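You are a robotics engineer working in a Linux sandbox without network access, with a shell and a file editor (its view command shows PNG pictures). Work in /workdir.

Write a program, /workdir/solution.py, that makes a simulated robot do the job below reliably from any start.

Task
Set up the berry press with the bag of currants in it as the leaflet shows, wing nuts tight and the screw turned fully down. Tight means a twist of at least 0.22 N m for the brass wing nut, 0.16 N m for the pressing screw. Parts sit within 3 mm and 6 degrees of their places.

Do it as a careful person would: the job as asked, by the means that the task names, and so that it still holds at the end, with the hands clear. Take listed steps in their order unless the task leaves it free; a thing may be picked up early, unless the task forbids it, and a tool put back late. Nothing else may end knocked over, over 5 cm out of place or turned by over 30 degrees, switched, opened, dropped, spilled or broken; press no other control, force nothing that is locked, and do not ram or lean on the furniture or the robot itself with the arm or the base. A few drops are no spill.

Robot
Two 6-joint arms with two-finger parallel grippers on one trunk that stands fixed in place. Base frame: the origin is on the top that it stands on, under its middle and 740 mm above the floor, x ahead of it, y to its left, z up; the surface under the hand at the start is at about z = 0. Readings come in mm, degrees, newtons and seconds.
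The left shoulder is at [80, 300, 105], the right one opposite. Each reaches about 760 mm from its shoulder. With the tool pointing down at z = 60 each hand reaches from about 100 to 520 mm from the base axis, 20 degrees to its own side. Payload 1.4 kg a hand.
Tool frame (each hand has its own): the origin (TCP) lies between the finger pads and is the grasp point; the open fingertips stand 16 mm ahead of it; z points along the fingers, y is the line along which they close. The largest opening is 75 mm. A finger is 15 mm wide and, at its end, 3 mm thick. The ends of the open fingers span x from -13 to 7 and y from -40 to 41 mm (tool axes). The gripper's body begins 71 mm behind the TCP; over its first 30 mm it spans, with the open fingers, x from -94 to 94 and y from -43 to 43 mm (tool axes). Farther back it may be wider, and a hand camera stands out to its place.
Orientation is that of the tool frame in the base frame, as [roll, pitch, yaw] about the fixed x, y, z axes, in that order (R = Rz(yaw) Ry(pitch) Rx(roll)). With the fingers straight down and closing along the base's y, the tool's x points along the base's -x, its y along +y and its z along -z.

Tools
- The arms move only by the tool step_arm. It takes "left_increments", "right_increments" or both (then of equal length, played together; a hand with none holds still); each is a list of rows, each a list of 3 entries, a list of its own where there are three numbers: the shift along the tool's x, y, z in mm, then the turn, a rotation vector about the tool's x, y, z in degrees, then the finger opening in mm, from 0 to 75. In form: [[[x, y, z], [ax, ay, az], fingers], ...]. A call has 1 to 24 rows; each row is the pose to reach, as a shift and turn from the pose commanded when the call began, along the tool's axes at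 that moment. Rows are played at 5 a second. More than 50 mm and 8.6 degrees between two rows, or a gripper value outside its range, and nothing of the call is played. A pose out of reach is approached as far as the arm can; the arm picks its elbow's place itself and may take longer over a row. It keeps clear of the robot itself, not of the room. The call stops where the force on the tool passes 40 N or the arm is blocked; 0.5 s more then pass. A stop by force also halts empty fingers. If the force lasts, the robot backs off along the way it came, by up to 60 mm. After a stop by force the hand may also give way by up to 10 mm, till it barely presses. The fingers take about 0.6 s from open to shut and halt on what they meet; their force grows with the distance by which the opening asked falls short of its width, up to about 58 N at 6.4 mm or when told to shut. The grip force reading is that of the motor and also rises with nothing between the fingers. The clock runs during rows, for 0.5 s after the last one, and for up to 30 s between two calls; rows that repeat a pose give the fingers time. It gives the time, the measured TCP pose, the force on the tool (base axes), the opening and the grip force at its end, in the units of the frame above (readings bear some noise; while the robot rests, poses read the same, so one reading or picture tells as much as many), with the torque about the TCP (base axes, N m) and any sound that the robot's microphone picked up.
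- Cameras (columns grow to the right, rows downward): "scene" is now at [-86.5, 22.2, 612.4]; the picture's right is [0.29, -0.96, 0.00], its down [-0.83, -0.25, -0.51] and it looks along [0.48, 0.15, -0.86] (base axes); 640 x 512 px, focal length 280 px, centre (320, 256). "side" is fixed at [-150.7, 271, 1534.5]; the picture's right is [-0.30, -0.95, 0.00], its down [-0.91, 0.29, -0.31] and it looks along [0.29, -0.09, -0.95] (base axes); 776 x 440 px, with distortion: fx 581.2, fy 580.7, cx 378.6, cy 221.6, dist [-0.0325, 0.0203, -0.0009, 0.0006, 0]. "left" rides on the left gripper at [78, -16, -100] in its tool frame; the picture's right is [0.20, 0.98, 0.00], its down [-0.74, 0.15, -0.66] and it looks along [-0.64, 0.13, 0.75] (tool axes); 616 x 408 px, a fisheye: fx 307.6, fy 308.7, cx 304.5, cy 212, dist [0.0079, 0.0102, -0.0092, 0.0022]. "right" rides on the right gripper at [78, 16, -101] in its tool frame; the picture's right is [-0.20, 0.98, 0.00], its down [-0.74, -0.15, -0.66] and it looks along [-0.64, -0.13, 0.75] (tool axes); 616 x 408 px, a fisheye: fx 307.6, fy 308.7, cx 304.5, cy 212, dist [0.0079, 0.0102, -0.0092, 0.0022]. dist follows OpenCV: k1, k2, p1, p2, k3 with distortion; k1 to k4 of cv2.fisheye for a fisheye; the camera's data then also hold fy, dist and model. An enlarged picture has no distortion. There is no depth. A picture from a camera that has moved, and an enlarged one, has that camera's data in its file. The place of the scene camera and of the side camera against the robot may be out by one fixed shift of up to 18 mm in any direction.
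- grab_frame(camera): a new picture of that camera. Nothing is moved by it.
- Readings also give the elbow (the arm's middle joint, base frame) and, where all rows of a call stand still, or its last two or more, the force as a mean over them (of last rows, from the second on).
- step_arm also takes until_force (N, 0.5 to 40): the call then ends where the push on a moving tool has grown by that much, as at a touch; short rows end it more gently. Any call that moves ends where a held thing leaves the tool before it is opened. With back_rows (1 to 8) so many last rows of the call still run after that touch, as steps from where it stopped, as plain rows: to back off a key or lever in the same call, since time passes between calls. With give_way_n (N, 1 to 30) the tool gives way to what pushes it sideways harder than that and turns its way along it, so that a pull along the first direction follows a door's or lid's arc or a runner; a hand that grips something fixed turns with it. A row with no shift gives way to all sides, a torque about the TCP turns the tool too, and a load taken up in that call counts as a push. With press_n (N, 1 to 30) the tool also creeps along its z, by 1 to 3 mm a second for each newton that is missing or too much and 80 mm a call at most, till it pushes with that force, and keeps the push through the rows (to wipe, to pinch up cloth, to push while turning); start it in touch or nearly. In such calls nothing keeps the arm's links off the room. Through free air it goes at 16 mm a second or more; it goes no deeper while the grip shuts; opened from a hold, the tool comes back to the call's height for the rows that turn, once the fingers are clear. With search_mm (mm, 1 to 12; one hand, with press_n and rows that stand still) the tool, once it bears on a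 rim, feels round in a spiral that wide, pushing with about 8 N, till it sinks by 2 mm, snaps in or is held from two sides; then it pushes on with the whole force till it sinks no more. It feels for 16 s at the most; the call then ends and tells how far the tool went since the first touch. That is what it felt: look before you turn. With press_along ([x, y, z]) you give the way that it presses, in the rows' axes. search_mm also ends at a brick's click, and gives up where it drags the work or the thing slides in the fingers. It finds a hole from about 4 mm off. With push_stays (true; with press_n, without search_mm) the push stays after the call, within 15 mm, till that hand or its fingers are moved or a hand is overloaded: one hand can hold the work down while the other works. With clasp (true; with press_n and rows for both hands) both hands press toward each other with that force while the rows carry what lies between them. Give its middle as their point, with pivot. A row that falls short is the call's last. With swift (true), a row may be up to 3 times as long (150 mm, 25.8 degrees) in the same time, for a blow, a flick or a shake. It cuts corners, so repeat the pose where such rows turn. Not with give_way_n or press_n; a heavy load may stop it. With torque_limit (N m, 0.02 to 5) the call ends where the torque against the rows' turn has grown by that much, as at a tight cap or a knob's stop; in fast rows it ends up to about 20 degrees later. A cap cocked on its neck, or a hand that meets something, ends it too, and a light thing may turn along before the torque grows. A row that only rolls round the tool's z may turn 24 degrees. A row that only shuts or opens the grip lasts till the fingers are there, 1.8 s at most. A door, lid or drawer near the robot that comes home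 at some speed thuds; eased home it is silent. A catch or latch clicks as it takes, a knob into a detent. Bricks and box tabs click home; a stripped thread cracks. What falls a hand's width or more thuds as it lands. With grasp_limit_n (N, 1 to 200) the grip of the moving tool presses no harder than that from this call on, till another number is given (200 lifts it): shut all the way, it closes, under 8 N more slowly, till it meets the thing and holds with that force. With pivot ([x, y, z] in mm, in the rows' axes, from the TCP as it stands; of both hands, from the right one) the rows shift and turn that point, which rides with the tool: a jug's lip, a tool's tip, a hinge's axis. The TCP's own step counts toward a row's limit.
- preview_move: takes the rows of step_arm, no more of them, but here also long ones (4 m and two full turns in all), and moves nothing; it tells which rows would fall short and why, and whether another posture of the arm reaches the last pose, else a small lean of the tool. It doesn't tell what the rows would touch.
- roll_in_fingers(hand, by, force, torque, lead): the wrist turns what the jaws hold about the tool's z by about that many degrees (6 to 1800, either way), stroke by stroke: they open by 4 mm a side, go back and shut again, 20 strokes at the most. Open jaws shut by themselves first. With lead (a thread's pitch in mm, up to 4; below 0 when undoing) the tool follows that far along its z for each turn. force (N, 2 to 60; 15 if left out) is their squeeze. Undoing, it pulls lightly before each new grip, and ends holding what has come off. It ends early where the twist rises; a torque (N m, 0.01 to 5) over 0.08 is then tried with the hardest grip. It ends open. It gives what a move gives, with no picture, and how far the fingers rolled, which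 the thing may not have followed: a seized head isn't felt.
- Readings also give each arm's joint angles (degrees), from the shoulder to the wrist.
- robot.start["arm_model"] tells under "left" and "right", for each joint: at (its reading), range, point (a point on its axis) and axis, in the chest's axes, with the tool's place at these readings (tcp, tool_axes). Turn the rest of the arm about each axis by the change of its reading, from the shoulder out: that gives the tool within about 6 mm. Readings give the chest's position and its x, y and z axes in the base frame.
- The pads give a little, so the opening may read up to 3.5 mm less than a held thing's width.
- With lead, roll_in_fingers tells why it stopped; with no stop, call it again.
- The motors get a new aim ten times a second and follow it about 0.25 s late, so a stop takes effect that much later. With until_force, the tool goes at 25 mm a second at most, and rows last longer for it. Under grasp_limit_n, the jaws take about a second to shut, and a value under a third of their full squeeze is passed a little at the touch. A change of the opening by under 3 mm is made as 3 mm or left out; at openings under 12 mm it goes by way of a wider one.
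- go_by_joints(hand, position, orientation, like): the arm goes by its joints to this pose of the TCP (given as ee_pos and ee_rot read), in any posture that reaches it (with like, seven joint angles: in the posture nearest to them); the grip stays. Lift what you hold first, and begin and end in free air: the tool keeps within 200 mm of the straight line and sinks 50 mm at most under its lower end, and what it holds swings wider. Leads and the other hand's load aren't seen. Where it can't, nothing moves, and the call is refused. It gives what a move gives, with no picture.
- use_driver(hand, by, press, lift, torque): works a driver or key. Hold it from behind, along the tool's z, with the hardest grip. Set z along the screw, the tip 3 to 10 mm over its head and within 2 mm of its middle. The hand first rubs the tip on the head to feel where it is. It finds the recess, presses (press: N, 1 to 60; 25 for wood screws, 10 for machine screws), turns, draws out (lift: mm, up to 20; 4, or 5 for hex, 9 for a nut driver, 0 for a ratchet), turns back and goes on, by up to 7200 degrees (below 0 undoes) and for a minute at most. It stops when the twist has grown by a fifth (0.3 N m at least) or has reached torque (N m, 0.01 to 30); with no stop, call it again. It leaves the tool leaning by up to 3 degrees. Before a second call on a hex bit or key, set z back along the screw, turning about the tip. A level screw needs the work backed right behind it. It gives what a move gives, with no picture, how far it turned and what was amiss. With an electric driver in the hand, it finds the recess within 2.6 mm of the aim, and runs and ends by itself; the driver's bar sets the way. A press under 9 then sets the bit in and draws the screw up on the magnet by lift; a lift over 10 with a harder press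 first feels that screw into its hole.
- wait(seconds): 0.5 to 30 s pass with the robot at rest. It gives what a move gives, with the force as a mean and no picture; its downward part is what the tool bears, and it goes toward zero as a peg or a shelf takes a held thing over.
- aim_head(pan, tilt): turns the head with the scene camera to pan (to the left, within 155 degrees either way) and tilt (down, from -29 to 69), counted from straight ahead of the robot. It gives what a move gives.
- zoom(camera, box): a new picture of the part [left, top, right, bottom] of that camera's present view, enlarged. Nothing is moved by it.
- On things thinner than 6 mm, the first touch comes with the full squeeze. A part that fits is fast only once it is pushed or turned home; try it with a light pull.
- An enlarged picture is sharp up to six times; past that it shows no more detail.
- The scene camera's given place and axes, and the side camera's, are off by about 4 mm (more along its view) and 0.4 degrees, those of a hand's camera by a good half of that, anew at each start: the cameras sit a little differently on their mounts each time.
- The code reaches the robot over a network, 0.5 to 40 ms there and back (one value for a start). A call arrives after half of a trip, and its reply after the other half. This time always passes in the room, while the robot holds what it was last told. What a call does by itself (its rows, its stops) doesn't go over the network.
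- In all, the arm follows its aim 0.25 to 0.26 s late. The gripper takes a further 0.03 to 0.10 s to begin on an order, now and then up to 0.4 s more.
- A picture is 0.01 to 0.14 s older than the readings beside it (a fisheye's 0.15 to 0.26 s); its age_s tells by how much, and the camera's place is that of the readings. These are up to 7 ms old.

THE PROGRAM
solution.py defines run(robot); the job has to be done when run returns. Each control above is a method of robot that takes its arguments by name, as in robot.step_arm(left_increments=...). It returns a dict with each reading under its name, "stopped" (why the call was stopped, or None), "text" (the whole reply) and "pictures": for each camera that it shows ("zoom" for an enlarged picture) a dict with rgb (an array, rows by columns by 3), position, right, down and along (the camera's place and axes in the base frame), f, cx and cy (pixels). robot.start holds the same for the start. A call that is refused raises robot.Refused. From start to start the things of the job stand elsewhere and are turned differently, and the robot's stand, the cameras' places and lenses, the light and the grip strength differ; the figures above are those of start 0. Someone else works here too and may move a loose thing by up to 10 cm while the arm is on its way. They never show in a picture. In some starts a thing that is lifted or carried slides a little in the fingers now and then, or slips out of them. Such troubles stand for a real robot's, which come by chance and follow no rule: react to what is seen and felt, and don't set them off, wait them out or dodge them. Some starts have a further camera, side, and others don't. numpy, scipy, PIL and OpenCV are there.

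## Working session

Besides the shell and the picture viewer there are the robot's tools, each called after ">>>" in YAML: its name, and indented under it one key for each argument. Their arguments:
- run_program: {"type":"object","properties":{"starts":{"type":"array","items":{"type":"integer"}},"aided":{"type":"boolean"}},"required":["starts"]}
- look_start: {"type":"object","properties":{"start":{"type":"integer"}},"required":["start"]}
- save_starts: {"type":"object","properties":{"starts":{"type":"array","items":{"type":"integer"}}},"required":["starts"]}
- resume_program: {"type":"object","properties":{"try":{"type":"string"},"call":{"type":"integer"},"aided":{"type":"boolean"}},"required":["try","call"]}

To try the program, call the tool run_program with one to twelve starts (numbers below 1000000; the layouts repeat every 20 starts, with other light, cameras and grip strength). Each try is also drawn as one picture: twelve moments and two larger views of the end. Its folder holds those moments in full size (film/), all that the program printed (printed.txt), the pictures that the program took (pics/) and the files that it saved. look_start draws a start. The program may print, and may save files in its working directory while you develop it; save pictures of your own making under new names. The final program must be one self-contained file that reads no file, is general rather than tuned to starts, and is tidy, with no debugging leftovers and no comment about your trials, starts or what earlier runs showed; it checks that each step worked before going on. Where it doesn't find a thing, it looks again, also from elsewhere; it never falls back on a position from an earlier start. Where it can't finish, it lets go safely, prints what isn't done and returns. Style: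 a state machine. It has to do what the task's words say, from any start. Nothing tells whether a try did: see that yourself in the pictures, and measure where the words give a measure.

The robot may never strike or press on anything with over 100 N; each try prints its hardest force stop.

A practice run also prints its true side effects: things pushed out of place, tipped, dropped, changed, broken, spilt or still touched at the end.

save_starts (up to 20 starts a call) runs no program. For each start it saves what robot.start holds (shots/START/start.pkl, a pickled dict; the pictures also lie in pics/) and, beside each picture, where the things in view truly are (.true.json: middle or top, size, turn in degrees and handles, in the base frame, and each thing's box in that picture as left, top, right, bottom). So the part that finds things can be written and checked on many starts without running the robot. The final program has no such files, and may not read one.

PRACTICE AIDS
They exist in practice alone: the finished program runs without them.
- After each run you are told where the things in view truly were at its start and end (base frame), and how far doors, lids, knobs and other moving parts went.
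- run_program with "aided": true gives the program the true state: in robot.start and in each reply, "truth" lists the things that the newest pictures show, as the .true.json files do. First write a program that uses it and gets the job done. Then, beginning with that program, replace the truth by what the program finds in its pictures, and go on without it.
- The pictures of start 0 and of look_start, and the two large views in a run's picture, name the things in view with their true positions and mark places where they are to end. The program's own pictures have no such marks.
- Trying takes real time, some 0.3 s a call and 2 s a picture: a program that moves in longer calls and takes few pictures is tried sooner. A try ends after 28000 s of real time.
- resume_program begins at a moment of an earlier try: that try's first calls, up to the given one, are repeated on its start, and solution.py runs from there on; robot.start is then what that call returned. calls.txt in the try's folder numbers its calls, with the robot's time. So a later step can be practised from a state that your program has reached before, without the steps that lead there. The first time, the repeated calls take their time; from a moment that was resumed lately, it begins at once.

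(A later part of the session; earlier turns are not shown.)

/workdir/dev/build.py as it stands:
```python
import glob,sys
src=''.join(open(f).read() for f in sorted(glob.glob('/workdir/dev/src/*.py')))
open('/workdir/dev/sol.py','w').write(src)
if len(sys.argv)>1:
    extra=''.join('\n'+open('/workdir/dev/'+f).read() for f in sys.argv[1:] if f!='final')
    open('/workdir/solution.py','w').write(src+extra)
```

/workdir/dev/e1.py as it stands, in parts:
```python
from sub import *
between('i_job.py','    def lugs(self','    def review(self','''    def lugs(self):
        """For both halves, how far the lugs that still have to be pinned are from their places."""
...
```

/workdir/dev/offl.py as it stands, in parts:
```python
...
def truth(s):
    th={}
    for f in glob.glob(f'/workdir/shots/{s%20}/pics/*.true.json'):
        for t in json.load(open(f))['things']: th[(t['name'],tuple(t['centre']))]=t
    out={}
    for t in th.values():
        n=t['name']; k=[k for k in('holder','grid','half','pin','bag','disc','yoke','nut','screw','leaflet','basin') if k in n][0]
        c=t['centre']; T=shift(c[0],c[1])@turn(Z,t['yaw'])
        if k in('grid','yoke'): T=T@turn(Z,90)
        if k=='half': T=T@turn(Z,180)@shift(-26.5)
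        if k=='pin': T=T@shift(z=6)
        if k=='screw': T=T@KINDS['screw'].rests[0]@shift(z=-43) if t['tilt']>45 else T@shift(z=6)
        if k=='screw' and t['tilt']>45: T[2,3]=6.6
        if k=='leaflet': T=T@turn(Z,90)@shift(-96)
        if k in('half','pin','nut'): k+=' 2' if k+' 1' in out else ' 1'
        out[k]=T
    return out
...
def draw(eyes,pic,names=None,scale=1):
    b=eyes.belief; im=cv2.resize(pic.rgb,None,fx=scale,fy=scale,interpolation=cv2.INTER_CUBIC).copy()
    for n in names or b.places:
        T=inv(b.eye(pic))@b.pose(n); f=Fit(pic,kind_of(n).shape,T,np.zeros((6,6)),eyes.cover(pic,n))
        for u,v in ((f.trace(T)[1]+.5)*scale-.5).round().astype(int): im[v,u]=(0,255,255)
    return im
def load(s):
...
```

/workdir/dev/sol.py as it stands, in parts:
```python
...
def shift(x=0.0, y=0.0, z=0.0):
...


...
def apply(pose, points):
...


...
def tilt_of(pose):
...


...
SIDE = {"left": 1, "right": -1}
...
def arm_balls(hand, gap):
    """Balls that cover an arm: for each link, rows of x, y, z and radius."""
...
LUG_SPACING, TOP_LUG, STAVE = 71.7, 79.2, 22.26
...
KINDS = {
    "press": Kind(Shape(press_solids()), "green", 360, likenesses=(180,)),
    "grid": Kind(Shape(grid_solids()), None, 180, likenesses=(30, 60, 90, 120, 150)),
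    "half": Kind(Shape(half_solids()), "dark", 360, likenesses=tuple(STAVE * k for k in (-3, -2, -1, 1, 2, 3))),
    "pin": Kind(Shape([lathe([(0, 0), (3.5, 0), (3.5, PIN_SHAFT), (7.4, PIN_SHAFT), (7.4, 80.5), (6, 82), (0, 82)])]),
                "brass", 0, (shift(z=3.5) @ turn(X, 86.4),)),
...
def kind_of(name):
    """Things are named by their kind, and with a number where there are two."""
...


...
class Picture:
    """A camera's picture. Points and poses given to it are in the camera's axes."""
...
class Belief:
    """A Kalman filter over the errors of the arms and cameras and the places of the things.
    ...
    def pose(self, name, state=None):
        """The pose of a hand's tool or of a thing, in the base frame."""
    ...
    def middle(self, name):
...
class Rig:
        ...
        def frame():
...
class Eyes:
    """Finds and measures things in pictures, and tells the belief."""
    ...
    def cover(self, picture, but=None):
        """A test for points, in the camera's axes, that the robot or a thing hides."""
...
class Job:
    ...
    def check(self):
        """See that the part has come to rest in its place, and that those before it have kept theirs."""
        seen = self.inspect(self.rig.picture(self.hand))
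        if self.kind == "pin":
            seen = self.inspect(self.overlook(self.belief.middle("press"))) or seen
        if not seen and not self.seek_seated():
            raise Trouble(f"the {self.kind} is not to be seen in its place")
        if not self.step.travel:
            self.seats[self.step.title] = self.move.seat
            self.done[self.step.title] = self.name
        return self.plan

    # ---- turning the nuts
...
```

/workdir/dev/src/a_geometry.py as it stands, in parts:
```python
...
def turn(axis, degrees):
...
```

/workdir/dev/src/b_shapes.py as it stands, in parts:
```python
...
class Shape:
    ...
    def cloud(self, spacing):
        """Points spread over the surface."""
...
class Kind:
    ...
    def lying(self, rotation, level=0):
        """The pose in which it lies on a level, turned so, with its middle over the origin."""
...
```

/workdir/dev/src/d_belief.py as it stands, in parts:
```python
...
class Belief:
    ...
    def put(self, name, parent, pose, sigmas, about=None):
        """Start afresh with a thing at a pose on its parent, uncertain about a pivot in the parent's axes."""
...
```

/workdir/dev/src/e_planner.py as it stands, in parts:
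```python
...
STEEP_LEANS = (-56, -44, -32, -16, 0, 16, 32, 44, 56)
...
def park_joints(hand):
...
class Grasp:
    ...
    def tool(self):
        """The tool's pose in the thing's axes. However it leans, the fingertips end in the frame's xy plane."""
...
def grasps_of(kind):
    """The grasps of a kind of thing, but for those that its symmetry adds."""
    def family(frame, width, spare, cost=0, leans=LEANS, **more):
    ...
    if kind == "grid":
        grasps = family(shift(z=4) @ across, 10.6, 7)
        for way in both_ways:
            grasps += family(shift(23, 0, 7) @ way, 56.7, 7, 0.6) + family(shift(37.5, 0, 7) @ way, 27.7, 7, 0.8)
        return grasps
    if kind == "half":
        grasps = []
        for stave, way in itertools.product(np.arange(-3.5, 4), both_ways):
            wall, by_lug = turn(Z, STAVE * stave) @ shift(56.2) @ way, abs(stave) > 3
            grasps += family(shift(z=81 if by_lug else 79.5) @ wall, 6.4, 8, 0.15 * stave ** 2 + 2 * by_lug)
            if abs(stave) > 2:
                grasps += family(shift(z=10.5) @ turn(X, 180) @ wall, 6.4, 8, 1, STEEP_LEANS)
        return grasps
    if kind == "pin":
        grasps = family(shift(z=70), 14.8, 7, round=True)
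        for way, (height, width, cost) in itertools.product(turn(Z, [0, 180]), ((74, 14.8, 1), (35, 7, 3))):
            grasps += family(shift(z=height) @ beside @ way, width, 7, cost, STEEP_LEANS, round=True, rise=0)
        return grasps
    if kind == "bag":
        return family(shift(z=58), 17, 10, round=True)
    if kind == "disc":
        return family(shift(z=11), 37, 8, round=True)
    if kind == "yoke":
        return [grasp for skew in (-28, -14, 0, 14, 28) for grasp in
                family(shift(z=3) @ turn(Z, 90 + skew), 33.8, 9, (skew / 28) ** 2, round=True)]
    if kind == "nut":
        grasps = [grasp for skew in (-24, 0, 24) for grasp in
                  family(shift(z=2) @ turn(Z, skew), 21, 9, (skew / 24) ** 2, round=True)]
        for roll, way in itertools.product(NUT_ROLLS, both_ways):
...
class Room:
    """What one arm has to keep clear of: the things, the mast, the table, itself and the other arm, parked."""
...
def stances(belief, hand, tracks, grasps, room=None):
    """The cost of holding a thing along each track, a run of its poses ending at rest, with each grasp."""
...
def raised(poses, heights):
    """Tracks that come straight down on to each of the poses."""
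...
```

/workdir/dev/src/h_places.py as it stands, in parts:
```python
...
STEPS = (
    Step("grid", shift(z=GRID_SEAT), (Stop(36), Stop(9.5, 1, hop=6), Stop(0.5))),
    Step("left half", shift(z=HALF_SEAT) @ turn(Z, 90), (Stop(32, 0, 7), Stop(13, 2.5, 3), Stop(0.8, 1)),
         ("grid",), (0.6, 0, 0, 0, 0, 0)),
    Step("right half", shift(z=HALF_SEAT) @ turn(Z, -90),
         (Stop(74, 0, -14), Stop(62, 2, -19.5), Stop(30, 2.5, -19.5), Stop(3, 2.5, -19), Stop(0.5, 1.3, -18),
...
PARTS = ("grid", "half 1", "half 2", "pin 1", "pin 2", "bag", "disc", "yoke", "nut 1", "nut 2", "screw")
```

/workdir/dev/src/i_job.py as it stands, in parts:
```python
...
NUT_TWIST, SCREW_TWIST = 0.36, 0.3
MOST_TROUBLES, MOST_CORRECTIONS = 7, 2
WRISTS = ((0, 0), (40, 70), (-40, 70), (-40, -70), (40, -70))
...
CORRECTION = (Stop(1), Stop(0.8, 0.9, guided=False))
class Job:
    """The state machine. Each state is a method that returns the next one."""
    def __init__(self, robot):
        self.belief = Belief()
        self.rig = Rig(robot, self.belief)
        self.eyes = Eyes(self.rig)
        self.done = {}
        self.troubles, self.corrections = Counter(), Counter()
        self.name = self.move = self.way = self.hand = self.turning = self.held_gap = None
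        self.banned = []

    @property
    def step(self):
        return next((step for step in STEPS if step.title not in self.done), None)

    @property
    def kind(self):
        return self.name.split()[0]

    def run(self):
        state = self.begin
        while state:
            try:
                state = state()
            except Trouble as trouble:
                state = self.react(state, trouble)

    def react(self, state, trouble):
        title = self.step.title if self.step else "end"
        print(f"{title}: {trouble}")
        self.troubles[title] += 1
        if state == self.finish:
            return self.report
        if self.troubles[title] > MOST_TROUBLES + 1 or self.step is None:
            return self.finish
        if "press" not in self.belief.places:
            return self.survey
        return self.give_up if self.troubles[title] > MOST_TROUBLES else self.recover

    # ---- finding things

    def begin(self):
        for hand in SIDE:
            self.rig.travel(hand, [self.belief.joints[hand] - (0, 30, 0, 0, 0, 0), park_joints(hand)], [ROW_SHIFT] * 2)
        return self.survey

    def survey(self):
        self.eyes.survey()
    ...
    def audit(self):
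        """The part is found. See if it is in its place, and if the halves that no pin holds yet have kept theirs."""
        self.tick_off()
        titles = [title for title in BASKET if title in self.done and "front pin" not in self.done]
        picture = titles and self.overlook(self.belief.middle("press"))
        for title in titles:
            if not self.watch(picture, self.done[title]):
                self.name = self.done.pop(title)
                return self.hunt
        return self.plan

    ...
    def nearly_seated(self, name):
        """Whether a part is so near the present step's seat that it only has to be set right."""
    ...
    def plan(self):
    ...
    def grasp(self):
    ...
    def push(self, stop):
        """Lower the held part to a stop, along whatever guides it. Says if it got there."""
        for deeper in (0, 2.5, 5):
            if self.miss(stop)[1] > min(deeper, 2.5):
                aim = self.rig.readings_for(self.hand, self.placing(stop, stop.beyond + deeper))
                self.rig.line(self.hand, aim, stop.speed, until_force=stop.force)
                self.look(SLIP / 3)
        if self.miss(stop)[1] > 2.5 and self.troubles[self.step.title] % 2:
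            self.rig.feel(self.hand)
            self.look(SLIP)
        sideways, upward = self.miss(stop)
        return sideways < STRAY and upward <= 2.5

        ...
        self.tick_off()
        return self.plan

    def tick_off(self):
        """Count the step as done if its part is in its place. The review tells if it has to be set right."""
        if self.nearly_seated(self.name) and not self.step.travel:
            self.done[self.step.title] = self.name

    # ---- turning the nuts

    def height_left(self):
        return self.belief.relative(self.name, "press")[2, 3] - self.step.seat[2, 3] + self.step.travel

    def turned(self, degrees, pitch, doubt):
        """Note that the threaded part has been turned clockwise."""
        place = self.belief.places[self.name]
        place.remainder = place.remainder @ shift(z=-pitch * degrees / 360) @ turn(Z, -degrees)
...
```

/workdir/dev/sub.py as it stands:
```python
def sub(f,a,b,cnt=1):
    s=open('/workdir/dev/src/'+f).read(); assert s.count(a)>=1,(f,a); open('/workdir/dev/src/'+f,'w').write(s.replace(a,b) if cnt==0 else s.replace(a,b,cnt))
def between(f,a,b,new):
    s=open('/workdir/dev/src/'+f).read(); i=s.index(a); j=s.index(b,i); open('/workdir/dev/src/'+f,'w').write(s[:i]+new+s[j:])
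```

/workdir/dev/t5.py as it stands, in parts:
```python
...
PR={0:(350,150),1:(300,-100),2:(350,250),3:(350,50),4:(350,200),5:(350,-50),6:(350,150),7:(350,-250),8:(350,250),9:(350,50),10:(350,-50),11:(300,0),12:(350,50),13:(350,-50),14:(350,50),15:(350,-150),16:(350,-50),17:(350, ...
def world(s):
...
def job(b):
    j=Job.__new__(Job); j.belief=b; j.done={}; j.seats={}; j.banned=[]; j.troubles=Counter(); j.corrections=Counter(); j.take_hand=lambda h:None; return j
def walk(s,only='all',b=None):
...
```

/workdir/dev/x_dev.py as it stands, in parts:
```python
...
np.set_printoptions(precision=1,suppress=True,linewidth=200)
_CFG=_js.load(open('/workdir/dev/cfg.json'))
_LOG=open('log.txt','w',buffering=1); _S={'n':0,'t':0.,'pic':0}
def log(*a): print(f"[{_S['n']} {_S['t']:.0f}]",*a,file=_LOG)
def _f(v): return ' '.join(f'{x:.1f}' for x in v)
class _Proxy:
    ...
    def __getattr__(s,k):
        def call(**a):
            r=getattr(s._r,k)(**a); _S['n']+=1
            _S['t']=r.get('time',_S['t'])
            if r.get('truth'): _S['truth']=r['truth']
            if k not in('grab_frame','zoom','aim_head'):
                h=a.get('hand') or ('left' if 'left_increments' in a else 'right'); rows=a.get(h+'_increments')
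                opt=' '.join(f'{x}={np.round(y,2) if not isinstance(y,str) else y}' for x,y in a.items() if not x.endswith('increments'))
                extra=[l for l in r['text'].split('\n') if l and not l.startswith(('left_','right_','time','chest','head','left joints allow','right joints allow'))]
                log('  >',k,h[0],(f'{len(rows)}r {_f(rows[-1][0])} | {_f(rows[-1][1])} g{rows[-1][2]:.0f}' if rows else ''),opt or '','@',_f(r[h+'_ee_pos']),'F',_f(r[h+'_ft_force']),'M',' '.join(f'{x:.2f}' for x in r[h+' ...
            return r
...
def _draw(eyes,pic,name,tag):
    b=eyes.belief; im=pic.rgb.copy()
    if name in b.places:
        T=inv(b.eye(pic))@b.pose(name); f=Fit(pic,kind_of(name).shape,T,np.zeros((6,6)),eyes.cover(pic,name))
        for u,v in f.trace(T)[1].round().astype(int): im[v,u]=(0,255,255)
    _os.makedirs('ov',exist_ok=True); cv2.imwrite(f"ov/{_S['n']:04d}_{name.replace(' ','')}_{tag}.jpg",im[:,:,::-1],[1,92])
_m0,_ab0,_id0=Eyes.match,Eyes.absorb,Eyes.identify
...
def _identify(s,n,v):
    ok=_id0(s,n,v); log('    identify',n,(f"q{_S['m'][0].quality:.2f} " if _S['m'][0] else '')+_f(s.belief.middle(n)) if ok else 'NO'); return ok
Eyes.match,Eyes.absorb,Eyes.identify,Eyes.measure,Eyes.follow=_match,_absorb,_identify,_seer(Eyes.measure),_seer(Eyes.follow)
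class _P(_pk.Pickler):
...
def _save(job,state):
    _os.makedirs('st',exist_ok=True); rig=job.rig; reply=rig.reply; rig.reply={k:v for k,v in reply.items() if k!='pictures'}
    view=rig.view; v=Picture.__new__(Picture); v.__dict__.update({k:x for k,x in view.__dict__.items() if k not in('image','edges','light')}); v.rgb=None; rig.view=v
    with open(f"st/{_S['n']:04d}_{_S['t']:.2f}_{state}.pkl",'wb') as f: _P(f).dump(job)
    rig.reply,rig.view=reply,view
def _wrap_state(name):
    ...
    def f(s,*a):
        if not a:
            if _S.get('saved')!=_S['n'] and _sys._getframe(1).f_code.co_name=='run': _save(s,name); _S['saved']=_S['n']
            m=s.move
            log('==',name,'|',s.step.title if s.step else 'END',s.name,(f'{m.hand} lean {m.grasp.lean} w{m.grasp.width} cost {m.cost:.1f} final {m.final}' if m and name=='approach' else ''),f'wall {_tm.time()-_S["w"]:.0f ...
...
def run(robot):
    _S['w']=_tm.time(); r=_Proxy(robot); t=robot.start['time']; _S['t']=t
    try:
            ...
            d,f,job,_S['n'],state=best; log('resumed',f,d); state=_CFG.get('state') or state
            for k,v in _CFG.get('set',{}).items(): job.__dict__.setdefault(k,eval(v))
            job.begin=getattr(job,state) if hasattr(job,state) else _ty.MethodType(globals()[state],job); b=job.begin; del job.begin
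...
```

```bash
cd /workdir/dev && python3 - <<'EOF'
from sub import *
between('i_job.py','        self.tick_off()\n        return self.plan','    # ---- turning the nuts','''        if not self.step.travel:
            self.done[self.step.title] = self.name
        return self.plan

''')
sub('i_job.py','''        self.tick_off()
''','''        if self.nearly_seated(self.name) and not self.step.travel:
            self.done[self.step.title] = self.name
''')
between('i_job.py','    def run(self):','    # ---- finding things','''    @property
    def title(self):
        return self.step.title if self.step else "end"

    def run(self):
        state = self.begin
        while state:
            if state in (self.plan, self.hunt):
                self.attempts[self.title] += 1
                if self.attempts[self.title] > MOST_ATTEMPTS:
                    state = self.give_up
            try:
                state = state()
            except Trouble as trouble:
                state = self.react(state, trouble)

    def react(self, state, trouble):
        print(f"{self.title}: {trouble}")
        self.troubles[self.title] += 1
        if state == self.finish:
            return self.report
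        if state == self.give_up or self.step is None:
            return self.finish
        if self.troubles[self.title] > MOST_TROUBLES:
            return self.give_up
        return self.recover if "press" in self.belief.places else self.survey

''')
sub('i_job.py','self.troubles, self.corrections = Counter(), Counter()','self.attempts, self.troubles, self.corrections = Counter(), Counter(), Counter()')
sub('i_job.py','MOST_TROUBLES, MOST_CORRECTIONS = 7, 2','MOST_ATTEMPTS, MOST_TROUBLES, MOST_CORRECTIONS = 30, 9, 2')
sub('i_job.py','self.troubles[self.step.title]','self.troubles[self.title]',0)
sub('i_job.py','self.done[self.step.title]','self.done[self.title]',0)
sub('i_job.py','''        if state == self.give_up or self.step is None:
            return self.finish
''','''        if state == self.give_up or self.step is None:
            return self.finish
''')
s=open('x_dev.py').read()
s=s.replace('''            r=getattr(s._r,k)(**a); _S['n']+=1
''','''            if k=='step_arm' and _S.get('drop') is not None:
                key=[x for x in a if x.endswith('increments')][0]; rows=a[key]
                if _S['drop']>=len(rows): _S['drop']-=len(rows)
                else:
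                    n=_S.pop('drop'); rows=(rows+[rows[-1]]*3)[:n+3]; rows=[[r[0],r[1],(_S['open'] if i>=n else 0.)] for i,r in enumerate(rows)][:24]
                    s._r.step_arm(**{key:rows}); r=s._r.step_arm(**{key:[[[0,0,0],[0,0,0],_S['open']]]*2+[[[0,0,0],[0,0,0],0.]]*4}); _S['n']+=2; _S['t']=r['time']
                    r['stopped']='forced: held thing left'; log('  > FORCED DROP @',_f(r[key.split('_')[0]+'_ee_pos']),'gap',r[key.split('_')[0]+'_finger_gap']); return r
            r=getattr(s._r,k)(**a); _S['n']+=1
''')
s=s.replace('eyes.cover(pic,name)','eyes.cover(pic,[name])')
s=s.replace('''    ok=_id0(s,n,v); log('    identify',n,(f"q{_S['m'][0].quality:.2f} " if _S['m'][0] else '')+_f(s.belief.middle(n)) if ok else 'NO'); return ok
''','''    _id0(s,n,v); log('    identify',n,(f"q{_S['m'][0].quality:.2f} " if _S['m'][0] else '')+_f(s.belief.middle(n)) if n in s.belief.places else 'NO')
_sift0,_disc0,_tint0=Eyes.sift,Eyes.discover,Eyes.tinted
def _sift(s,n,g):
    r=_sift0(s,n,g)
    if _S.get('disc') and g: log('      sift',' | '.join(f"{x.score:.2f}{'L' if x.leaning else ''} q{x.quality:.2f} t{tilt_of(x.pose):.0f} {' '.join(f'{v:.0f}' for v in apply(x.pose,[kind_of(n).shape.centre])[0])}" for x in sorted(g,key=lambda x:-x.score-x.quality)[:4]))
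    return r
def _discover(s,n,p,pt):
    _S['disc']=1; t=_tm.time()
    if _CFG.get('keepd',1):
        _os.makedirs('kp',exist_ok=True)
        q=Picture.__new__(Picture); q.__dict__.update({k:x for k,x in p.__dict__.items() if k not in('image','edges','light','colours')})
        with open(f"kp/d{_S['n']:04d}.pkl",'wb') as f: _P(f).dump((s.belief,dict(s.rig.gap),q,n,pt))
    ok=_disc0(s,n,p,pt); _S['disc']=0; log('    discover',p.camera[0],n,_f(pt),f"FOUND {_f(s.belief.middle(n))} tilt {tilt_of(s.belief.pose(n)):.0f}" if ok else 'NO',f'{_tm.time()-t:.0f}s'); _draw(s,p,n,'disc'); return ok
def _tinted(s,p,n):
    global LEAST_TINT
    keep=LEAST_TINT; lo=0
    for LEAST_TINT in (.1,.2,.3,.4,.5,.6,.7,.8):
        if _tint0(s,p,n): lo=LEAST_TINT
    LEAST_TINT=keep; log('      tint',n,lo); return _tint0(s,p,n)
Eyes.sift,Eyes.discover,Eyes.tinted=_sift,_discover,_tinted
_ho0=Belief.hand_on
def _hand_on(s,name,parent,*a):
    _ho0(s,name,parent,*a); _S.pop('drop',None); j=_S['job']; dropped=j.__dict__.setdefault('dropped',set())
    if parent in SIDE and j.way is not CORRECTION and j.title not in dropped and _CFG.get('drops'):
        rg=np.random.default_rng([_S['start'],len(j.done),_CFG.get('seed',0)]); dropped.add(j.title)
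        if rg.random()<_CFG['drops'].get(j.kind,0): _S['drop']=int(rg.integers(*_CFG.get('droprows',(3,30)))); _S['open']=float(min(j.move.grasp.width+22,75))
Belief.hand_on=_hand_on
if _CFG.get('noturn'):
    def _skip(s): s.done[s.title]=s.name; return s.plan
    Job.prepare_nut=Job.prepare_screw=_skip
''')
s=s.replace("            if _S.get('saved')!=","            _S['job']=s\n            if name=='release': _S.pop('drop',None)\n            if _S.get('saved')!=")
s=s.replace("    _S['w']=_tm.time(); r=_Proxy(robot)","    _S['start']=int(_os.getcwd().split('_start')[-1].split('_')[0]); _S['w']=_tm.time(); r=_Proxy(robot)")
s=s.replace("if k not in('image','edges','light')}); v.rgb=None","if k not in('image','edges','light','colours')}); v.rgb=None")
s=s.replace("            for k,v in _CFG.get('set',{})","            job.__dict__.setdefault('attempts',Counter()); job.belief.__dict__.setdefault('last_seen',{})\n            for k,v in _CFG.get('set',{})")
open('x_dev.py','w').write(s)
s=open('offl.py').read()
s=s.replace("T@KINDS['screw'].rests[0]@shift(z=-43)","T@KINDS['screw'].rests[0]@shift(z=-43)").replace("eyes.cover(pic,n)","eyes.cover(pic,[n])")
open('offl.py','w').write(s)
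s=open('t5.py').read()
s=s.replace("j.done={}; j.seats={};","j.done={}; j.seats={}; j.attempts=Counter();")
open('t5.py','w').write(s)
s=open('cf').read().replace("('call','state','set')","('call','state','set','drops','noturn','seed','droprows')"); open('cf','w').write(s)
import json; c=json.load(open('cfg.json')); c['states']+=['audit']; json.dump(c,open('cfg.json','w'))
EOF
export OMP_NUM_THREADS=1; python3 build.py x_dev.py; python3 -m pyflakes sol.py 2>&1 | head; (python3 t5.py all 0 1 2 3 4 5 6 7 8 9 > o1.txt 2>&1 &  python3 t5.py all 10 11 12 13 14 15 16 17 18 19 > o2.txt 2>&1; wait); cat o1.txt o2.txt | cut -c1-330
```

```text
python3.13: No module named pyflakes
0 gr:l8w57z7(2.4) ha:l24(2.5) ha:l24(1.4) pi:l40(2.0) pi:l48(3.4) ba:l24(1.0) di:l16(0.7) yo:r48(4.0) nu:l32(3.6)/l120 nu:r32(3.0)/l120 sc:r32w13z43(5.6)/l0 25
1 gr:l16w57z7(2.3) ha:l24(1.3) ha:r24(1.9) pi:r24(1.4) pi:r32(1.7) ba:r24(1.1) di:r16(0.7) yo:r24(2.7) nu:l24(2.3)/l120 nu:l48(3.3)/r120 sc:r-12w13z43(8.8)>l40w13z43(5.1)/r0 24
2 gr:l32w28z7(4.4) ha:l16(1.2) ha:l16(4.3)>l24(1.3) pi:l32(1.4) pi:l24(1.4) ba:l24(1.0) di:l16(0.7) yo:l40(4.1) nu:l24(2.7)/l120 nu:r40(2.7)/l120 sc:r0w13z43(9.5)>l32w13z43(6.1)/l0 23
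3 gr:l8w57z7(2.7) ha:l16(1.0) ha:l24(1.7) pi:r32(1.8) pi:l56(4.6) ba:l24(1.2) di:l24(1.0) yo:r32(2.2) nu:l24(1.8)/l120 nu:r32(2.1)/r120 sc:r0w12z77(7.1)>l24w13z43(3.2)/l0 21
4 gr:l32w28z7(3.8) ha:l16(1.0) ha:l16(4.5)>l24(1.3) pi:l40(1.9) pi:l40(2.7) ba:l24(0.9) di:l16(0.7) yo:l48(4.4) nu:l24(2.1)/l120 nu:l24(2.2)/l128 sc:l16w13z43(3.0)/l0 20
5 gr:l16w57z7(2.7) ha:r24(1.2) ha:l8(5.5)>r40(2.5) pi:r24(1.3) pi:r32(2.3) ba:l32(1.3) di:r24(1.0) yo:r32(2.6) nu:r32(3.1)/l120 nu:r24(1.7)/r120 sc:r24w13z43(3.1)/r0 22
6 gr:l8w57z7(2.5) ha:l16(1.4) ha:l0(6.3)>l24(1.4) pi:l24(1.2) pi:l32(1.7) ba:l24(0.9) di:l16(0.7) yo:r40(3.9) nu:l32(3.0)/l120 nu:r40(2.5)/l120 sc:r0w12z77(7.9)>l40w13z43(3.9)/l0 21
7 gr:r16w57z7(2.7) ha:r24(3.1) ha:r40(2.6) pi:r32(1.4) pi:r24(1.4) ba:l16(3.7)>r24(0.9) di:r16(0.7) yo:r40(4.0) nu:r24(1.9)/r120 nu:r24(2.2)/r120 sc:r32w13z43(6.5)/r0 21
8 gr:l8w57z7(2.4) ha:l16(1.5) ha:l8(6.1)>l24(1.6) pi:l32(1.4) pi:l32(1.6) ba:l24(0.9) di:l16(0.7) yo:l40(3.9) nu:l24(2.7)/l120 nu:l24(2.7)/l120 sc:l40w13z43(8.9)/l0 26
9 gr:l8w57z7(2.2) ha:l24(1.5) ha:r32(2.3) pi:r32(1.7) pi:l56(4.6) ba:l24(1.2) di:r24(1.0) yo:r32(2.5) nu:l24(1.7)/l120 nu:r32(2.0)/r120 sc:l32w13z43(3.3)/l0 13
10 gr:l8w28z7(2.9) ha:r24(1.2) ha:l16(5.2)>l40(2.2) pi:r24(1.3) pi:r32(2.2) ba:l32(1.3) di:r24(1.0) yo:r32(2.6) nu:r32(2.1)/l120 nu:r24(2.3)/r120 sc:r32w24z71(6.3)/r0 21
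11 gr:l8w57z7(2.6) ha:l16(1.0) ha:l8(4.7)>l32(1.7) pi:r24(1.4) pi:r32(2.4) ba:l24(1.2) di:r24(1.0) yo:r24(2.4) nu:r32(2.4)/l120 nu:r24(2.3)/r120 sc:r0w13z43(7.0)>r40w13z43(3.8)/l0 20
12 gr:l8w57z7(2.3) ha:l24(1.5) ha:r32(2.5) pi:r32(1.7) pi:r40(3.1) ba:l24(1.2) di:l24(1.0) yo:r32(2.6) nu:l24(1.7)/l120 nu:r32(3.0)/r120 sc:r40w13z43(5.1)/l0 17
13 gr:l16w57z7(2.3) ha:r24(1.3) ha:l48(5.3) pi:r24(1.3) pi:r32(2.7) ba:l32(1.3) di:l24(2.0) yo:r32(3.2) nu:r32(1.9)/l120 nu:r24(2.1)/r120 sc:r24w13z43(3.0)/r0 16
14 gr:l8w57z7(2.5) ha:l24(1.8) ha:l24(1.6) pi:r32(1.6) pi:r40(2.8) ba:l24(1.2) di:r24(1.0) yo:r32(2.4) nu:l24(2.9)/l120 nu:r32(3.0)/r120 sc:l24w13z43(2.9)/l0 20
15 gr:l24w28z7(3.1) ha:r40(2.0) ha:r24(2.6) pi:r24(1.2) pi:r32(1.7) ba:r32(1.3) di:r16(0.7) yo:r32(3.0) nu:l32(3.0)/r120 nu:r24(3.0)/r120 sc:r16w12z77(8.1)>r40w13z43(4.0)/r0 23
16 gr:l16w57z7(2.3) ha:l24(1.3) ha:r40(3.1) pi:r24(1.2) pi:r32(2.2) ba:r32(1.5) di:l24(1.0) yo:r32(2.1) nu:r32(2.4)/l120 nu:r-24(4.7)/r120 sc:r16w13z43(4.3)/r0 17
17 gr:l16w57z7(2.5) ha:l16(1.0) ha:l16(4.6)>l24(1.6) pi:l24(1.4) pi:l32(1.6) ba:l24(0.9) di:l16(0.7) yo:l32(3.3) nu:l24(1.8)/l120 nu:r40(3.3)/l128 sc:r0w12z77(7.0)>l16w13z43(2.9)/l0 22
18 gr:l8w28z7(3.5) ha:l24(4.3) ha:l24(1.3) pi:l32(1.4) pi:l48(3.4) ba:l24(0.9) di:l16(0.7) yo:r48(4.2) nu:l24(3.3)/l120 nu:r40(2.7)/l128 sc:l32w12z77(7.6)>l16w13z43(3.1)/l0 17
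19 gr:l16w57z7(2.3) ha:l24(1.6) ha:l32(2.4) pi:r24(1.2) pi:r32(2.2) ba:l32(1.3) di:r24(1.0) yo:r32(3.5) nu:r32(2.0)/l120 nu:r24(2.9)/r120 sc:r24w13z43(3.0)/r0 18
```

```bash
cd /workdir/dev && cat > t30.py <<'EOF'
from t5 import *
rg=np.random.default_rng(int(sys.argv[1]))
for title,ri in eval(sys.argv[2]):
  out=[]; t0=time.time()
  for trial in range(int(sys.argv[3])):
    s=int(rg.integers(20)); b=world(s); j=job(b)
    for step in STEPS:
        n=next(n for n in PARTS if n.startswith(step.kind) and n not in j.done.values())
        if step.title==title: break
        b.put(n,'press',step.seat@shift(z=-step.travel),np.zeros(6)); j.done[step.title]=n
    for m in PARTS:
        if m.startswith(step.kind) and m not in j.done.values(): b.places.pop(m,None)
    k=kind_of(n); tree=cKDTree(np.vstack([apply(b.pose(o),kind_of(o).shape.cloud(4)) for o in b.places]))
    while True:
        T=shift(rg.uniform(170,450),PR[s][1]+rg.uniform(-280,280))@turn(Z,rg.uniform(0,360))@k.lying(k.rests[ri])
        if tree.query(apply(T,k.shape.cloud(5)))[0].min()>12: break
    b.put(n,'table',T,np.zeros(6)); txt=''
    for it in range(5):
        try: j.plan()
        except Trouble: txt+=f'NONE[{s} {T[0,3]:.0f},{T[1,3]:.0f}]'; break
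        m=j.move; h=m.hand; txt+=f"{h[0]}{m.grasp.lean}w{m.grasp.width:.0f}({m.cost:.0f})"
        if m.final: break
        b.put(n,'table',m.seat,np.zeros(6)); txt+=f'>{tilt_of(m.seat):.0f}>'
    out.append(txt)
  print(title,ri,'; '.join(out),round((time.time()-t0)/len(out)),flush=True)
EOF
export OMP_NUM_THREADS=1; (python3 t30.py 1 '[("right half",1),("right half",2),("left half",3),("bag",1)]' 6 > o1.txt 2>&1 &  python3 t30.py 2 '[("front pin",0),("back pin",0),("left nut",1),("left nut",2),("right nut",4),("right nut",5),("screw",0)]' 6 > o2.txt 2>&1; wait); cat o1.txt o2.txt | cut -c1-400
```

```text
right half 1 NONE[9 260,318]; r-44w6(10)>90>l48w6(5); l-56w6(11)>90>l56w6(6); r-56w6(10)>90>l48w6(5); l44w6(10)>90>l56w6(5); l56w6(7) 4
right half 2 r56w6(7)>0>l40w6(2); l-24w6(6)>0>r24w6(2); l56w6(13)>90>r-24w6(7)>0>l24w6(1); l56w6(15)>90>l40w6(8)>0>r40w6(3); NONE[5 221,-303]; l-44w6(14)>90>r-24w6(7)>0>l40w6(3) 7
left half 3 r-56w6(16)>90>l48w6(7)>0>l24w6(2); l32w6(13)>90>r-24w6(6)>0>r16w6(1); r56w6(16)>90>l32w6(7)>0>l24w6(2); l44w6(10)>90>l40w6(5); r-32w6(12)>90>l48w6(6)>0>l16w6(1); l44w6(9)>90>l40w6(5) 7
bag 1 l32w17(3); NONE[3 363,330]; NONE[12 257,293]; l32w17(5); l-24w17(5)>0>l24w17(1); r56w17(6)>0>r24w17(1) 1
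front pin 0 l16w15(6)>86>l-16w15(3); l16w15(6)>86>r-16w15(2); l-16w15(3); l0w15(6)>86>l-16w15(2); l-16w15(3); l-16w15(3) 2
back pin 0 l-32w15(8)>86>l48w15(4); l16w15(8)>86>r48w15(4); l16w15(8)>86>l48w15(4); l48w15(5); l56w15(5); l0w15(8)>86>l48w15(4) 2
left nut 1 r-16w42(4); r-16w42(4); NONE[15 244,-89]; l-16w42(4); l32w42(8)>90>l-16w42(3); NONE[4 231,170] 1
left nut 2 l0w39(8)>90>l-16w39(3); NONE[18 438,274]; l-16w39(3); l-16w39(3); r16w39(5); r0w39(8)>90>r-16w39(3) 1
right nut 4 l16w42(8)>90>l-16w42(3); l-32w42(9)>90>l-16w42(4); r16w42(8)>90>r-16w42(3); r44w42(8)>90>r-16w42(3); r-32w42(13)>130>l16w42(8)>90>r-16w42(3); r44w42(8)>90>r-16w42(3) 2
right nut 5 l-44w42(9)>90>l-16w42(4); r44w42(13)>90>l16w42(7); l44w42(9)>90>r-16w42(3); l44w42(10)>90>l-16w42(4); r56w42(15)>130>r16w42(8)>90>r-16w42(3); NONE[5 442,-137] 2
screw 0 l16w13(6); r0w12(7)>86>l24w13(3); l0w13(7)>86>l40w13(4); l32w13(6); l0w12(7)>86>l16w13(3); l16w13(5) 1
```

```bash
cd /workdir/dev && python3 - <<'EOF'
from sub import *
sub('e_planner.py','''            wall, by_lug = turn(Z, STAVE * stave) @ shift(56.2) @ way, abs(stave) > 3
            grasps += family(shift(z=81 if by_lug else 79.5) @ wall, 6.4, 8, 0.15 * stave ** 2 + 2 * by_lug)
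            if abs(stave) > 2:
                grasps += family(shift(z=10.5) @ turn(X, 180) @ wall, 6.4, 8, 1, STEEP_LEANS)
''','''            wall, last = turn(Z, STAVE * stave) @ shift(56.2), abs(stave) > 3
            grasps += family(shift(z=81 if last else 79.5) @ wall @ way, 6.4, 8, 0.15 * stave ** 2 + 2 * last)
            if abs(stave) > 2:
                grasps += family(shift(z=10.5) @ turn(X, 180) @ wall @ way, 6.4, 8, 1, STEEP_LEANS)
            if last:
                between_lugs = shift(z=51.5 + 5 * np.sign(stave)) @ wall @ turn(X, -90 * np.sign(stave))
                grasps += family(between_lugs @ way, 8, 8, 2, (0,), rise=0)
''')
sub('e_planner.py','''        return family(shift(z=58), 17, 10, round=True)
''','''        return (family(shift(z=58), 17, 10, round=True)
                + family(shift(z=66) @ beside @ turn(Z, 180), 17, 10, 3, (0, 16, 32), round=True, rise=0))
''')
EOF
python3 build.py x_dev.py; export OMP_NUM_THREADS=1; python3 -c "
from sol import *
np.set_printoptions(precision=2,suppress=True)
for g in grasps_of('bag')[-3:]+grasps_of('screw')[10:12]: print(g.lean,g.tool[:3,0],g.tool[:3,2],g.tool[:3,3])
print(len(grasps_of('half')))
for g in grasps_of('half'):
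    if g.width==8: print(g.lean,g.tool[:3,0],g.tool[:3,2],g.tool[:3,3])
"; (python3 t30.py 1 '[("right half",1),("right half",2)]' 8 > o1.txt 2>&1 &  python3 t30.py 2 '[("bag",1),("left half",1)]' 8 > o2.txt 2>&1; wait); cat o1.txt o2.txt | cut -c1-400
```

```text
0 [0. 0. 1.] [ 0.  1. -0.] [ -0.  -11.5  67. ]
16 [0.   0.28 0.96] [ 0.    0.96 -0.28] [ -0.   -13.38  70.54]
32 [0.   0.53 0.85] [-0.    0.85 -0.53] [  0.   -13.91  73.74]
40 [0.   0.64 0.77] [-0.    0.77 -0.64] [  0.   -13.66  52.12]
32 [0.   0.53 0.85] [-0.    0.85 -0.53] [  0.   -13.91  50.74]
236
0 [ 0.  0. -1.] [0.98 0.21 0.  ] [ -3.39 -58.2   45.5 ]
0 [0. 0. 1.] [ 0.98  0.21 -0.  ] [ -3.39 -58.2   47.5 ]
0 [ 0. -0.  1.] [ 0.98 -0.21 -0.  ] [-3.39 58.2  57.5 ]
0 [ 0. -0. -1.] [ 0.98 -0.21  0.  ] [-3.39 58.2  55.5 ]
right half 1 l0w8(8)>90>l48w6(4); r-44w6(10)>90>l48w6(5); l0w8(9)>90>l48w6(4); r-56w6(10)>90>l48w6(5); l44w6(10)>90>l56w6(5); l56w6(7); l0w8(8)>90>l48w6(4); l48w6(6)>0>r24w6(2) 4
right half 2 NONE[13 281,-143]; l56w6(15)>90>l40w6(8)>0>r40w6(3); NONE[13 439,-271]; r56w6(9)>0>l24w6(3); NONE[8 229,341]; l40w6(6)>0>l24w6(2); l56w6(15)>90>l40w6(8)>0>r40w6(3); l56w6(13)>90>l56w6(9)>0>l24w6(2) 6
bag 1 r0w17(7)>90>l32w17(2); l32w17(6)>0>r24w17(1); r-24w17(5)>0>l24w17(1); l-24w17(5)>0>l24w17(1); l32w17(2); l-24w17(5)>0>l24w17(1); l0w17(6)>90>l32w17(2); r32w17(4) 1
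left half 1 l48w6(6)>0>l24w6(2); l0w8(9)>90>r48w6(4); l0w8(10)>90>r56w6(5); l0w8(13)>90>l48w6(6)>0>l16w6(1); l0w8(12)>90>l48w6(6)>0>l16w6(1); l0w8(12)>90>r-24w6(6)>0>r16w6(1); l48w6(7)>0>l24w6(2); l56w6(6)>0>l16w6(1) 6
```

```bash
cd /workdir/dev && python3 - <<'EOF'
from sub import *
sub('e_planner.py','family(shift(z=66) @ beside @ turn(Z, 180), 17, 10, 3, (0, 16, 32), round=True, rise=0))','family(shift(z=66) @ beside, 17, 10, 3, (0, -16, -32), round=True, rise=0))')
EOF
python3 build.py x_dev.py; export OMP_NUM_THREADS=1; cat > t31.py <<'EOF'
from sol import *
for k in ('grid','half','pin','bag','disc','yoke','nut','screw'):
    tree=cKDTree(KINDS[k].shape.cloud(1)); rows={}
    for g in grasps_of(k):
        c=[]
        for gap in (g.opening,g.width):
            b=arm_balls('left',round(gap))[6]; c.append((tree.query(apply(g.tool,b[:,:3]))[0]-b[:,3]).min())
        rows.setdefault(' '.join(f'{v:.0f}' for v in np.r_[g.frame[:3,3],10*g.frame[:3,0]]),[]).append(f'{g.lean}:{c[0]:.0f}/{c[1]:.0f}')
    for f,r in rows.items():
        if k!='half' or f.split()[1][0]!='-' and float(f.split()[1])>20: print(k,f,'|',' '.join(r))
EOF
python3 t31.py | cut -c1-150
```

```text
grid 0 0 4 0 10 0 | -24:3/0 -12:4/0 0:5/0 8:5/0 16:5/0 24:5/0 32:4/0 40:4/0 48:4/0 56:3/0
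grid 23 0 7 0 10 0 | -24:5/0 -12:5/0 0:6/0 8:6/0 16:6/0 24:6/0 32:6/0 40:5/0 48:5/0 56:4/0
grid 38 0 7 0 10 0 | -24:5/0 -12:5/0 0:6/0 8:6/0 16:6/0 24:6/0 32:6/0 40:5/0 48:5/0 56:4/0
grid 23 0 7 0 -10 0 | -24:5/0 -12:5/0 0:6/0 8:6/0 16:6/0 24:6/0 32:6/0 40:5/0 48:5/0 56:4/0
grid 38 0 7 0 -10 0 | -24:5/0 -12:5/0 0:6/0 8:6/0 16:6/0 24:6/0 32:6/0 40:5/0 48:5/0 56:4/0
half 12 55 10 10 -2 0 | -56:-6/-6 -44:-6/-3 -32:1/-3 -16:5/-1 0:7/-0 16:8/-0 32:8/-0 44:8/-0 56:8/-0
half 12 55 10 -10 2 -0 | -56:8/-0 -44:8/-0 -32:8/-0 -16:8/-0 0:8/-0 16:7/-0 32:7/-0 44:6/-1 56:5/-2
half 32 46 10 8 -6 0 | -56:-6/-6 -44:-7/-3 -32:1/-3 -16:5/-1 0:7/-0 16:7/-0 32:7/-0 44:6/-1 56:5/-2
half 32 46 10 -8 6 -0 | -56:0/-4 -44:0/-3 -32:2/-3 -16:5/-1 0:7/-0 16:7/-0 32:7/-0 44:6/-1 56:5/-2
half 47 31 80 -6 8 0 | -24:4/-3 -12:6/-1 0:6/-0 8:6/-0 16:7/-0 24:7/-0 32:6/-0 40:6/-0 48:6/-1 56:5/-2
half 47 31 80 6 -8 0 | -24:4/-2 -12:6/-1 0:6/-0 8:6/-0 16:7/-0 24:7/-0 32:6/-0 40:6/-0 48:6/-1 56:5/-2
half 32 46 80 -8 6 0 | -24:4/-3 -12:6/-1 0:6/-0 8:6/-0 16:7/-0 24:7/-0 32:6/-0 40:6/-0 48:6/-1 56:5/-2
half 32 46 80 8 -6 0 | -24:4/-3 -12:6/-1 0:6/-0 8:6/-0 16:7/-0 24:6/-0 32:7/-0 40:6/-1 48:6/-1 56:5/-2
half 12 55 81 -10 2 0 | -24:3/-0 -12:3/-0 0:2/-0 8:4/-0 16:6/-0 24:7/-0 32:7/-0 40:7/-0 48:6/-0 56:6/-1
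half 12 55 56 -0 0 -10 | 0:-4/-3
half 12 55 81 10 -2 0 | -24:5/-2 -12:4/-0 0:2/-0 8:2/-0 16:2/-0 24:2/-0 32:2/-0 40:2/-0 48:2/-0 56:2/-0
half 12 55 56 0 0 10 | 0:-4/-3
pin 0 0 70 10 0 0 | -24:7/0 -12:7/0 0:7/0 8:7/0 16:7/0 24:7/0 32:7/0 40:7/0 48:7/0 56:7/0
pin 0 4 74 0 0 10 | -56:7/0 -44:7/0 -32:7/0 -16:7/0 0:7/0 16:7/0 32:7/0 44:7/0 56:7/0
pin 0 4 35 0 0 10 | -56:3/-4 -44:4/-3 -32:6/0 -16:7/-0 0:7/0 16:7/0 32:7/0 44:7/0 56:7/0
pin 0 4 74 -0 -0 -10 | -56:7/0 -44:7/0 -32:7/0 -16:7/0 0:7/0 16:7/0 32:7/0 44:7/0 56:7/0
pin 0 4 35 -0 -0 -10 | -56:7/0 -44:7/0 -32:7/0 -16:7/0 0:7/0 16:7/0 32:7/0 44:7/0 56:7/0
bag 0 0 58 10 0 0 | -24:6/-0 -12:5/-0 0:5/-1 8:5/-0 16:5/-0 24:5/-0 32:5/-0 40:5/-0 48:5/-0 56:5/-0
bag 0 4 66 0 0 10 | 0:2/-0 -16:2/-0 -32:3/-0
disc 0 0 11 10 0 0 | -24:6/0 -12:5/0 0:5/0 8:5/0 16:5/0 24:5/0 32:5/0 40:5/0 48:5/0 56:5/0
yoke 0 0 3 5 9 0 | -24:4/-1 -12:7/0 0:9/0 8:9/0 16:9/0 24:9/0 32:9/0 40:8/0 48:8/-0 56:6/-0
yoke 0 0 3 2 10 0 | -24:9/0 -12:9/0 0:9/0 8:9/0 16:9/0 24:9/0 32:9/0 40:9/0 48:9/0 56:9/0
yoke 0 0 3 0 10 0 | -24:9/0 -12:9/0 0:9/0 8:9/0 16:9/0 24:9/0 32:9/0 40:9/0 48:9/0 56:8/0
yoke 0 0 3 -2 10 0 | -24:9/0 -12:9/0 0:9/0 8:9/0 16:9/0 24:9/0 32:9/0 40:9/0 48:9/0 56:9/0
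yoke 0 0 3 -5 9 0 | -24:4/-2 -12:7/0 0:9/0 8:9/0 16:9/0 24:9/0 32:9/0 40:8/0 48:8/-0 56:6/-0
nut 0 0 2 9 -4 0 | -24:9/0 -12:9/0 0:9/0 8:9/0 16:9/0 24:9/0 32:9/0 40:9/0 48:9/0 56:9/0
nut 0 0 2 10 0 0 | -24:9/0 -12:9/-0 0:9/0 8:9/-0 16:9/-0 24:9/-0 32:9/0 40:9/-0 48:9/0 56:9/-0
nut 0 0 2 9 4 0 | -24:9/0 -12:9/0 0:9/0 8:9/0 16:9/0 24:9/0 32:9/0 40:9/0 48:9/0 56:9/0
nut 0 -10 12 0 0 -10 | -56:7/0 -44:7/0 -32:7/0 -16:7/0 0:7/0 16:7/0 32:7/0 44:7/0 56:7/0
nut 0 -10 12 0 -0 10 | -56:7/0 -44:7/0 -32:7/0 -16:7/0 0:7/0 16:7/0 32:7/0 44:7/0 56:7/0
nut 3 -9 12 0 0 -10 | -56:6/-1 -44:6/-0 -32:6/-1 -16:6/-1 0:6/-1 16:6/-1 32:6/-1 44:6/-1 56:6/-1
nut 3 -9 12 0 -0 10 | -56:6/-1 -44:6/-0 -32:6/-0 -16:6/-0 0:6/-1 16:6/-0 32:6/-0 44:7/0 56:6/0
nut -3 -9 12 0 0 -10 | -56:6/-0 -44:6/-0 -32:6/-1 -16:6/-1 0:6/-1 16:6/-0 32:6/-1 44:6/-0 56:6/-1
nut -3 -9 12 0 -0 10 | -56:6/-1 -44:6/-1 -32:6/-0 -16:6/-0 0:6/-0 16:6/-0 32:6/-0 44:7/0 56:7/0
nut 0 0 6 0 10 0 | -24:8/1 -12:8/1 0:8/1 8:8/1 16:8/1 24:8/1 32:8/1 40:8/1 48:8/1 56:8/1
screw 0 0 71 10 0 0 | -24:8/0 -12:8/0 0:8/0 8:8/0 16:8/0 24:8/0 32:8/0 40:8/0 48:8/0 56:8/0
screw 0 4 43 -0 -0 -10 | 40:8/-0 32:8/-0 24:8/-0 16:8/-0 0:8/0 -12:8/-0
screw 28 -5 77 10 0 0 | 0:8/0 16:8/0 32:7/0
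screw 28 -5 77 -10 0 -0 | 0:7/0 16:8/0 32:8/0
screw -28 -5 77 10 0 0 | 0:7/0 16:8/0 32:8/0
screw -28 -5 77 -10 0 -0 | 0:8/0 16:8/0 32:7/0
```

```bash
cd /workdir/dev && python3 - <<'EOF'
from sub import *
between('e_planner.py','@cache\ndef grasps_of','    def family','''@cache
def grasps_of(kind):
    """The grasps of a kind of thing in which the open fingers are clear of it, but for those that its symmetry adds."""
    surface = cKDTree(KINDS[kind].shape.cloud(2))

    def clear(grasp):
        balls = arm_balls("left", round(grasp.opening))[6]
        return (surface.query(apply(grasp.tool, balls[:, :3]))[0] > balls[:, 3] + 1).all()

    return list(filter(clear, possible_grasps(kind)))


def possible_grasps(kind):
''')
between('e_planner.py','            wall, last = turn(Z','        return grasps\n    if kind == "pin"','''            wall, last = turn(Z, STAVE * stave) @ shift(56.2), abs(stave) > 3
            top, cost = shift(z=81 if last else 79.5) @ wall @ way, 0.15 * stave ** 2 + 2 * last
            grasps += family(top, 6.4, 8, cost) + family(top, 6.4, 8, cost + 3, (-56, -44, 66) if abs(stave) > 2 else ())
            if abs(stave) > 2:
                grasps += family(shift(z=10.5) @ turn(X, 180) @ wall @ way, 6.4, 8, 1, (*STEEP_LEANS, 66))
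            if last:
                below_lugs = shift(z=16 + 5 * np.sign(stave)) @ wall @ turn(X, -90 * np.sign(stave))
                grasps += family(below_lugs @ way, 6.4, 8, 2, (0, -16), rise=0)
''')
EOF
python3 build.py x_dev.py; export OMP_NUM_THREADS=1; cat > t32.py <<'EOF'
from t5 import *
G=grasps_of('half'); print(len(G),[len(grasps_of(k))-len(possible_grasps(k)) for k in ('grid','half','pin','bag','disc','yoke','nut','screw')])
b=Belief(); b.joints={h:park_joints(h) for h in SIDE}; b.put('press','table',shift(900,0),np.zeros(6)); k=KINDS['half']
for ri in (1,2):
  for xy in ((230,340),(280,140),(440,270),(350,0),(450,50),(200,150)):
    T=shift(*xy)@turn(Z,np.arange(0,360,20))@k.lying(k.rests[ri])
    c=[stances(b,h,raised(T[i:i+1],[25,0]),G,Room(b,h)) for h in SIDE for i in range(len(T))] if 0 else None
    n=sum(np.isfinite(stances(b,h,raised(T,[25,0]),G)).sum(1) for h in SIDE)
    print(ri,xy,n)
EOF
python3 t32.py
```

```text
241 [0, -31, 0, 0, 0, 0, 0, 0]
1 (230, 340) [16 22 16 14 18 16 15 17 14 17 24 18 15 18 18 16 16 12]
1 (280, 140) [30 26 22 21 27 29 27 23 23 32 26 23 21 26 28 28 21 20]
1 (440, 270) [14 10 21 19 16 17 25 10 10 15 11 23 20 18 17 23  8 10]
1 (350, 0) [30 22 21 22 26 24 23 22 23 32 23 22 23 25 26 22 21 22]
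1 (450, 50) [13 23 22 22 19 25 21 20 20 13 26 22 22 19 22 20 20 20]
1 (200, 150) [29 33 20 21 28 24 26 31 29 30 36 21 22 25 21 27 29 28]
2 (230, 340) [ 8 15 18 23 24 25 24 20 10  4  7  8 14 17 19 22 19 13]
2 (280, 140) [31 29 25 23 17 21 18 12  9 21 15 17 22 17 17 15  9 12]
2 (440, 270) [ 9 12 23 21 22 22 16  2  0  0  0 11 12 17 18 18  9  5]
2 (350, 0) [36 25 19 18 17 18 17 14 12 16 12 14 17 18 17 18 19 25]
2 (450, 50) [19 24 21 14 19 24  9  6  9  2 10 13 12 16 26 11 12 21]
2 (200, 150) [32 38 30 22 16 18 17 16 23 23 26 20 21 18 15  9 13 22]
```

```bash
cd /workdir/dev && ./cf noturn=1 'drops={"grid":0.5,"half":0.8,"pin":0.6,"bag":0.6,"disc":0.6,"yoke":0.6,"nut":0.6,"screw":0.6}' && python3 build.py x_dev.py && cat cfg.json && cat lg
```

```text
{"draw": 1, "stop": 99, "states": ["survey", "calibrate", "sweep", "plan", "approach", "grasp", "carry", "fit", "release", "hunt", "search", "check", "prepare_nut", "wind", "tighten_nut", "prepare_screw", "stir", "tighten_screw", "leave", "recover", "set_aside", "give_up", "finish", "audit"], "keep": 0, "noturn": 1, "drops": {"grid": 0.5, "half": 0.8, "pin": 0.6, "bag": 0.6, "disc": 0.6, "yoke": 0.6, "nut": 0.6, "screw": 0.6}}#!/bin/bash
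# lg run from to [grep -v pattern]
awk -v a=$2 -v b=$3 '{n=substr($1,2)+0} n>=a && n<=b' /workdir/runs/$1/log.txt | grep -vE "${4:-ZZZZ}" | sed 's/> step_arm />/; s/  */ /g; s/| -*0.0 -*0.0 -*0.0 g/g/; s/stopped in row/STOP/; s/the force on the tool changed by as much as was asked.*/force/; s/ | on [a-z]* [-0-9. ]*|/ |/' | cut -c1-${W:-200}
```

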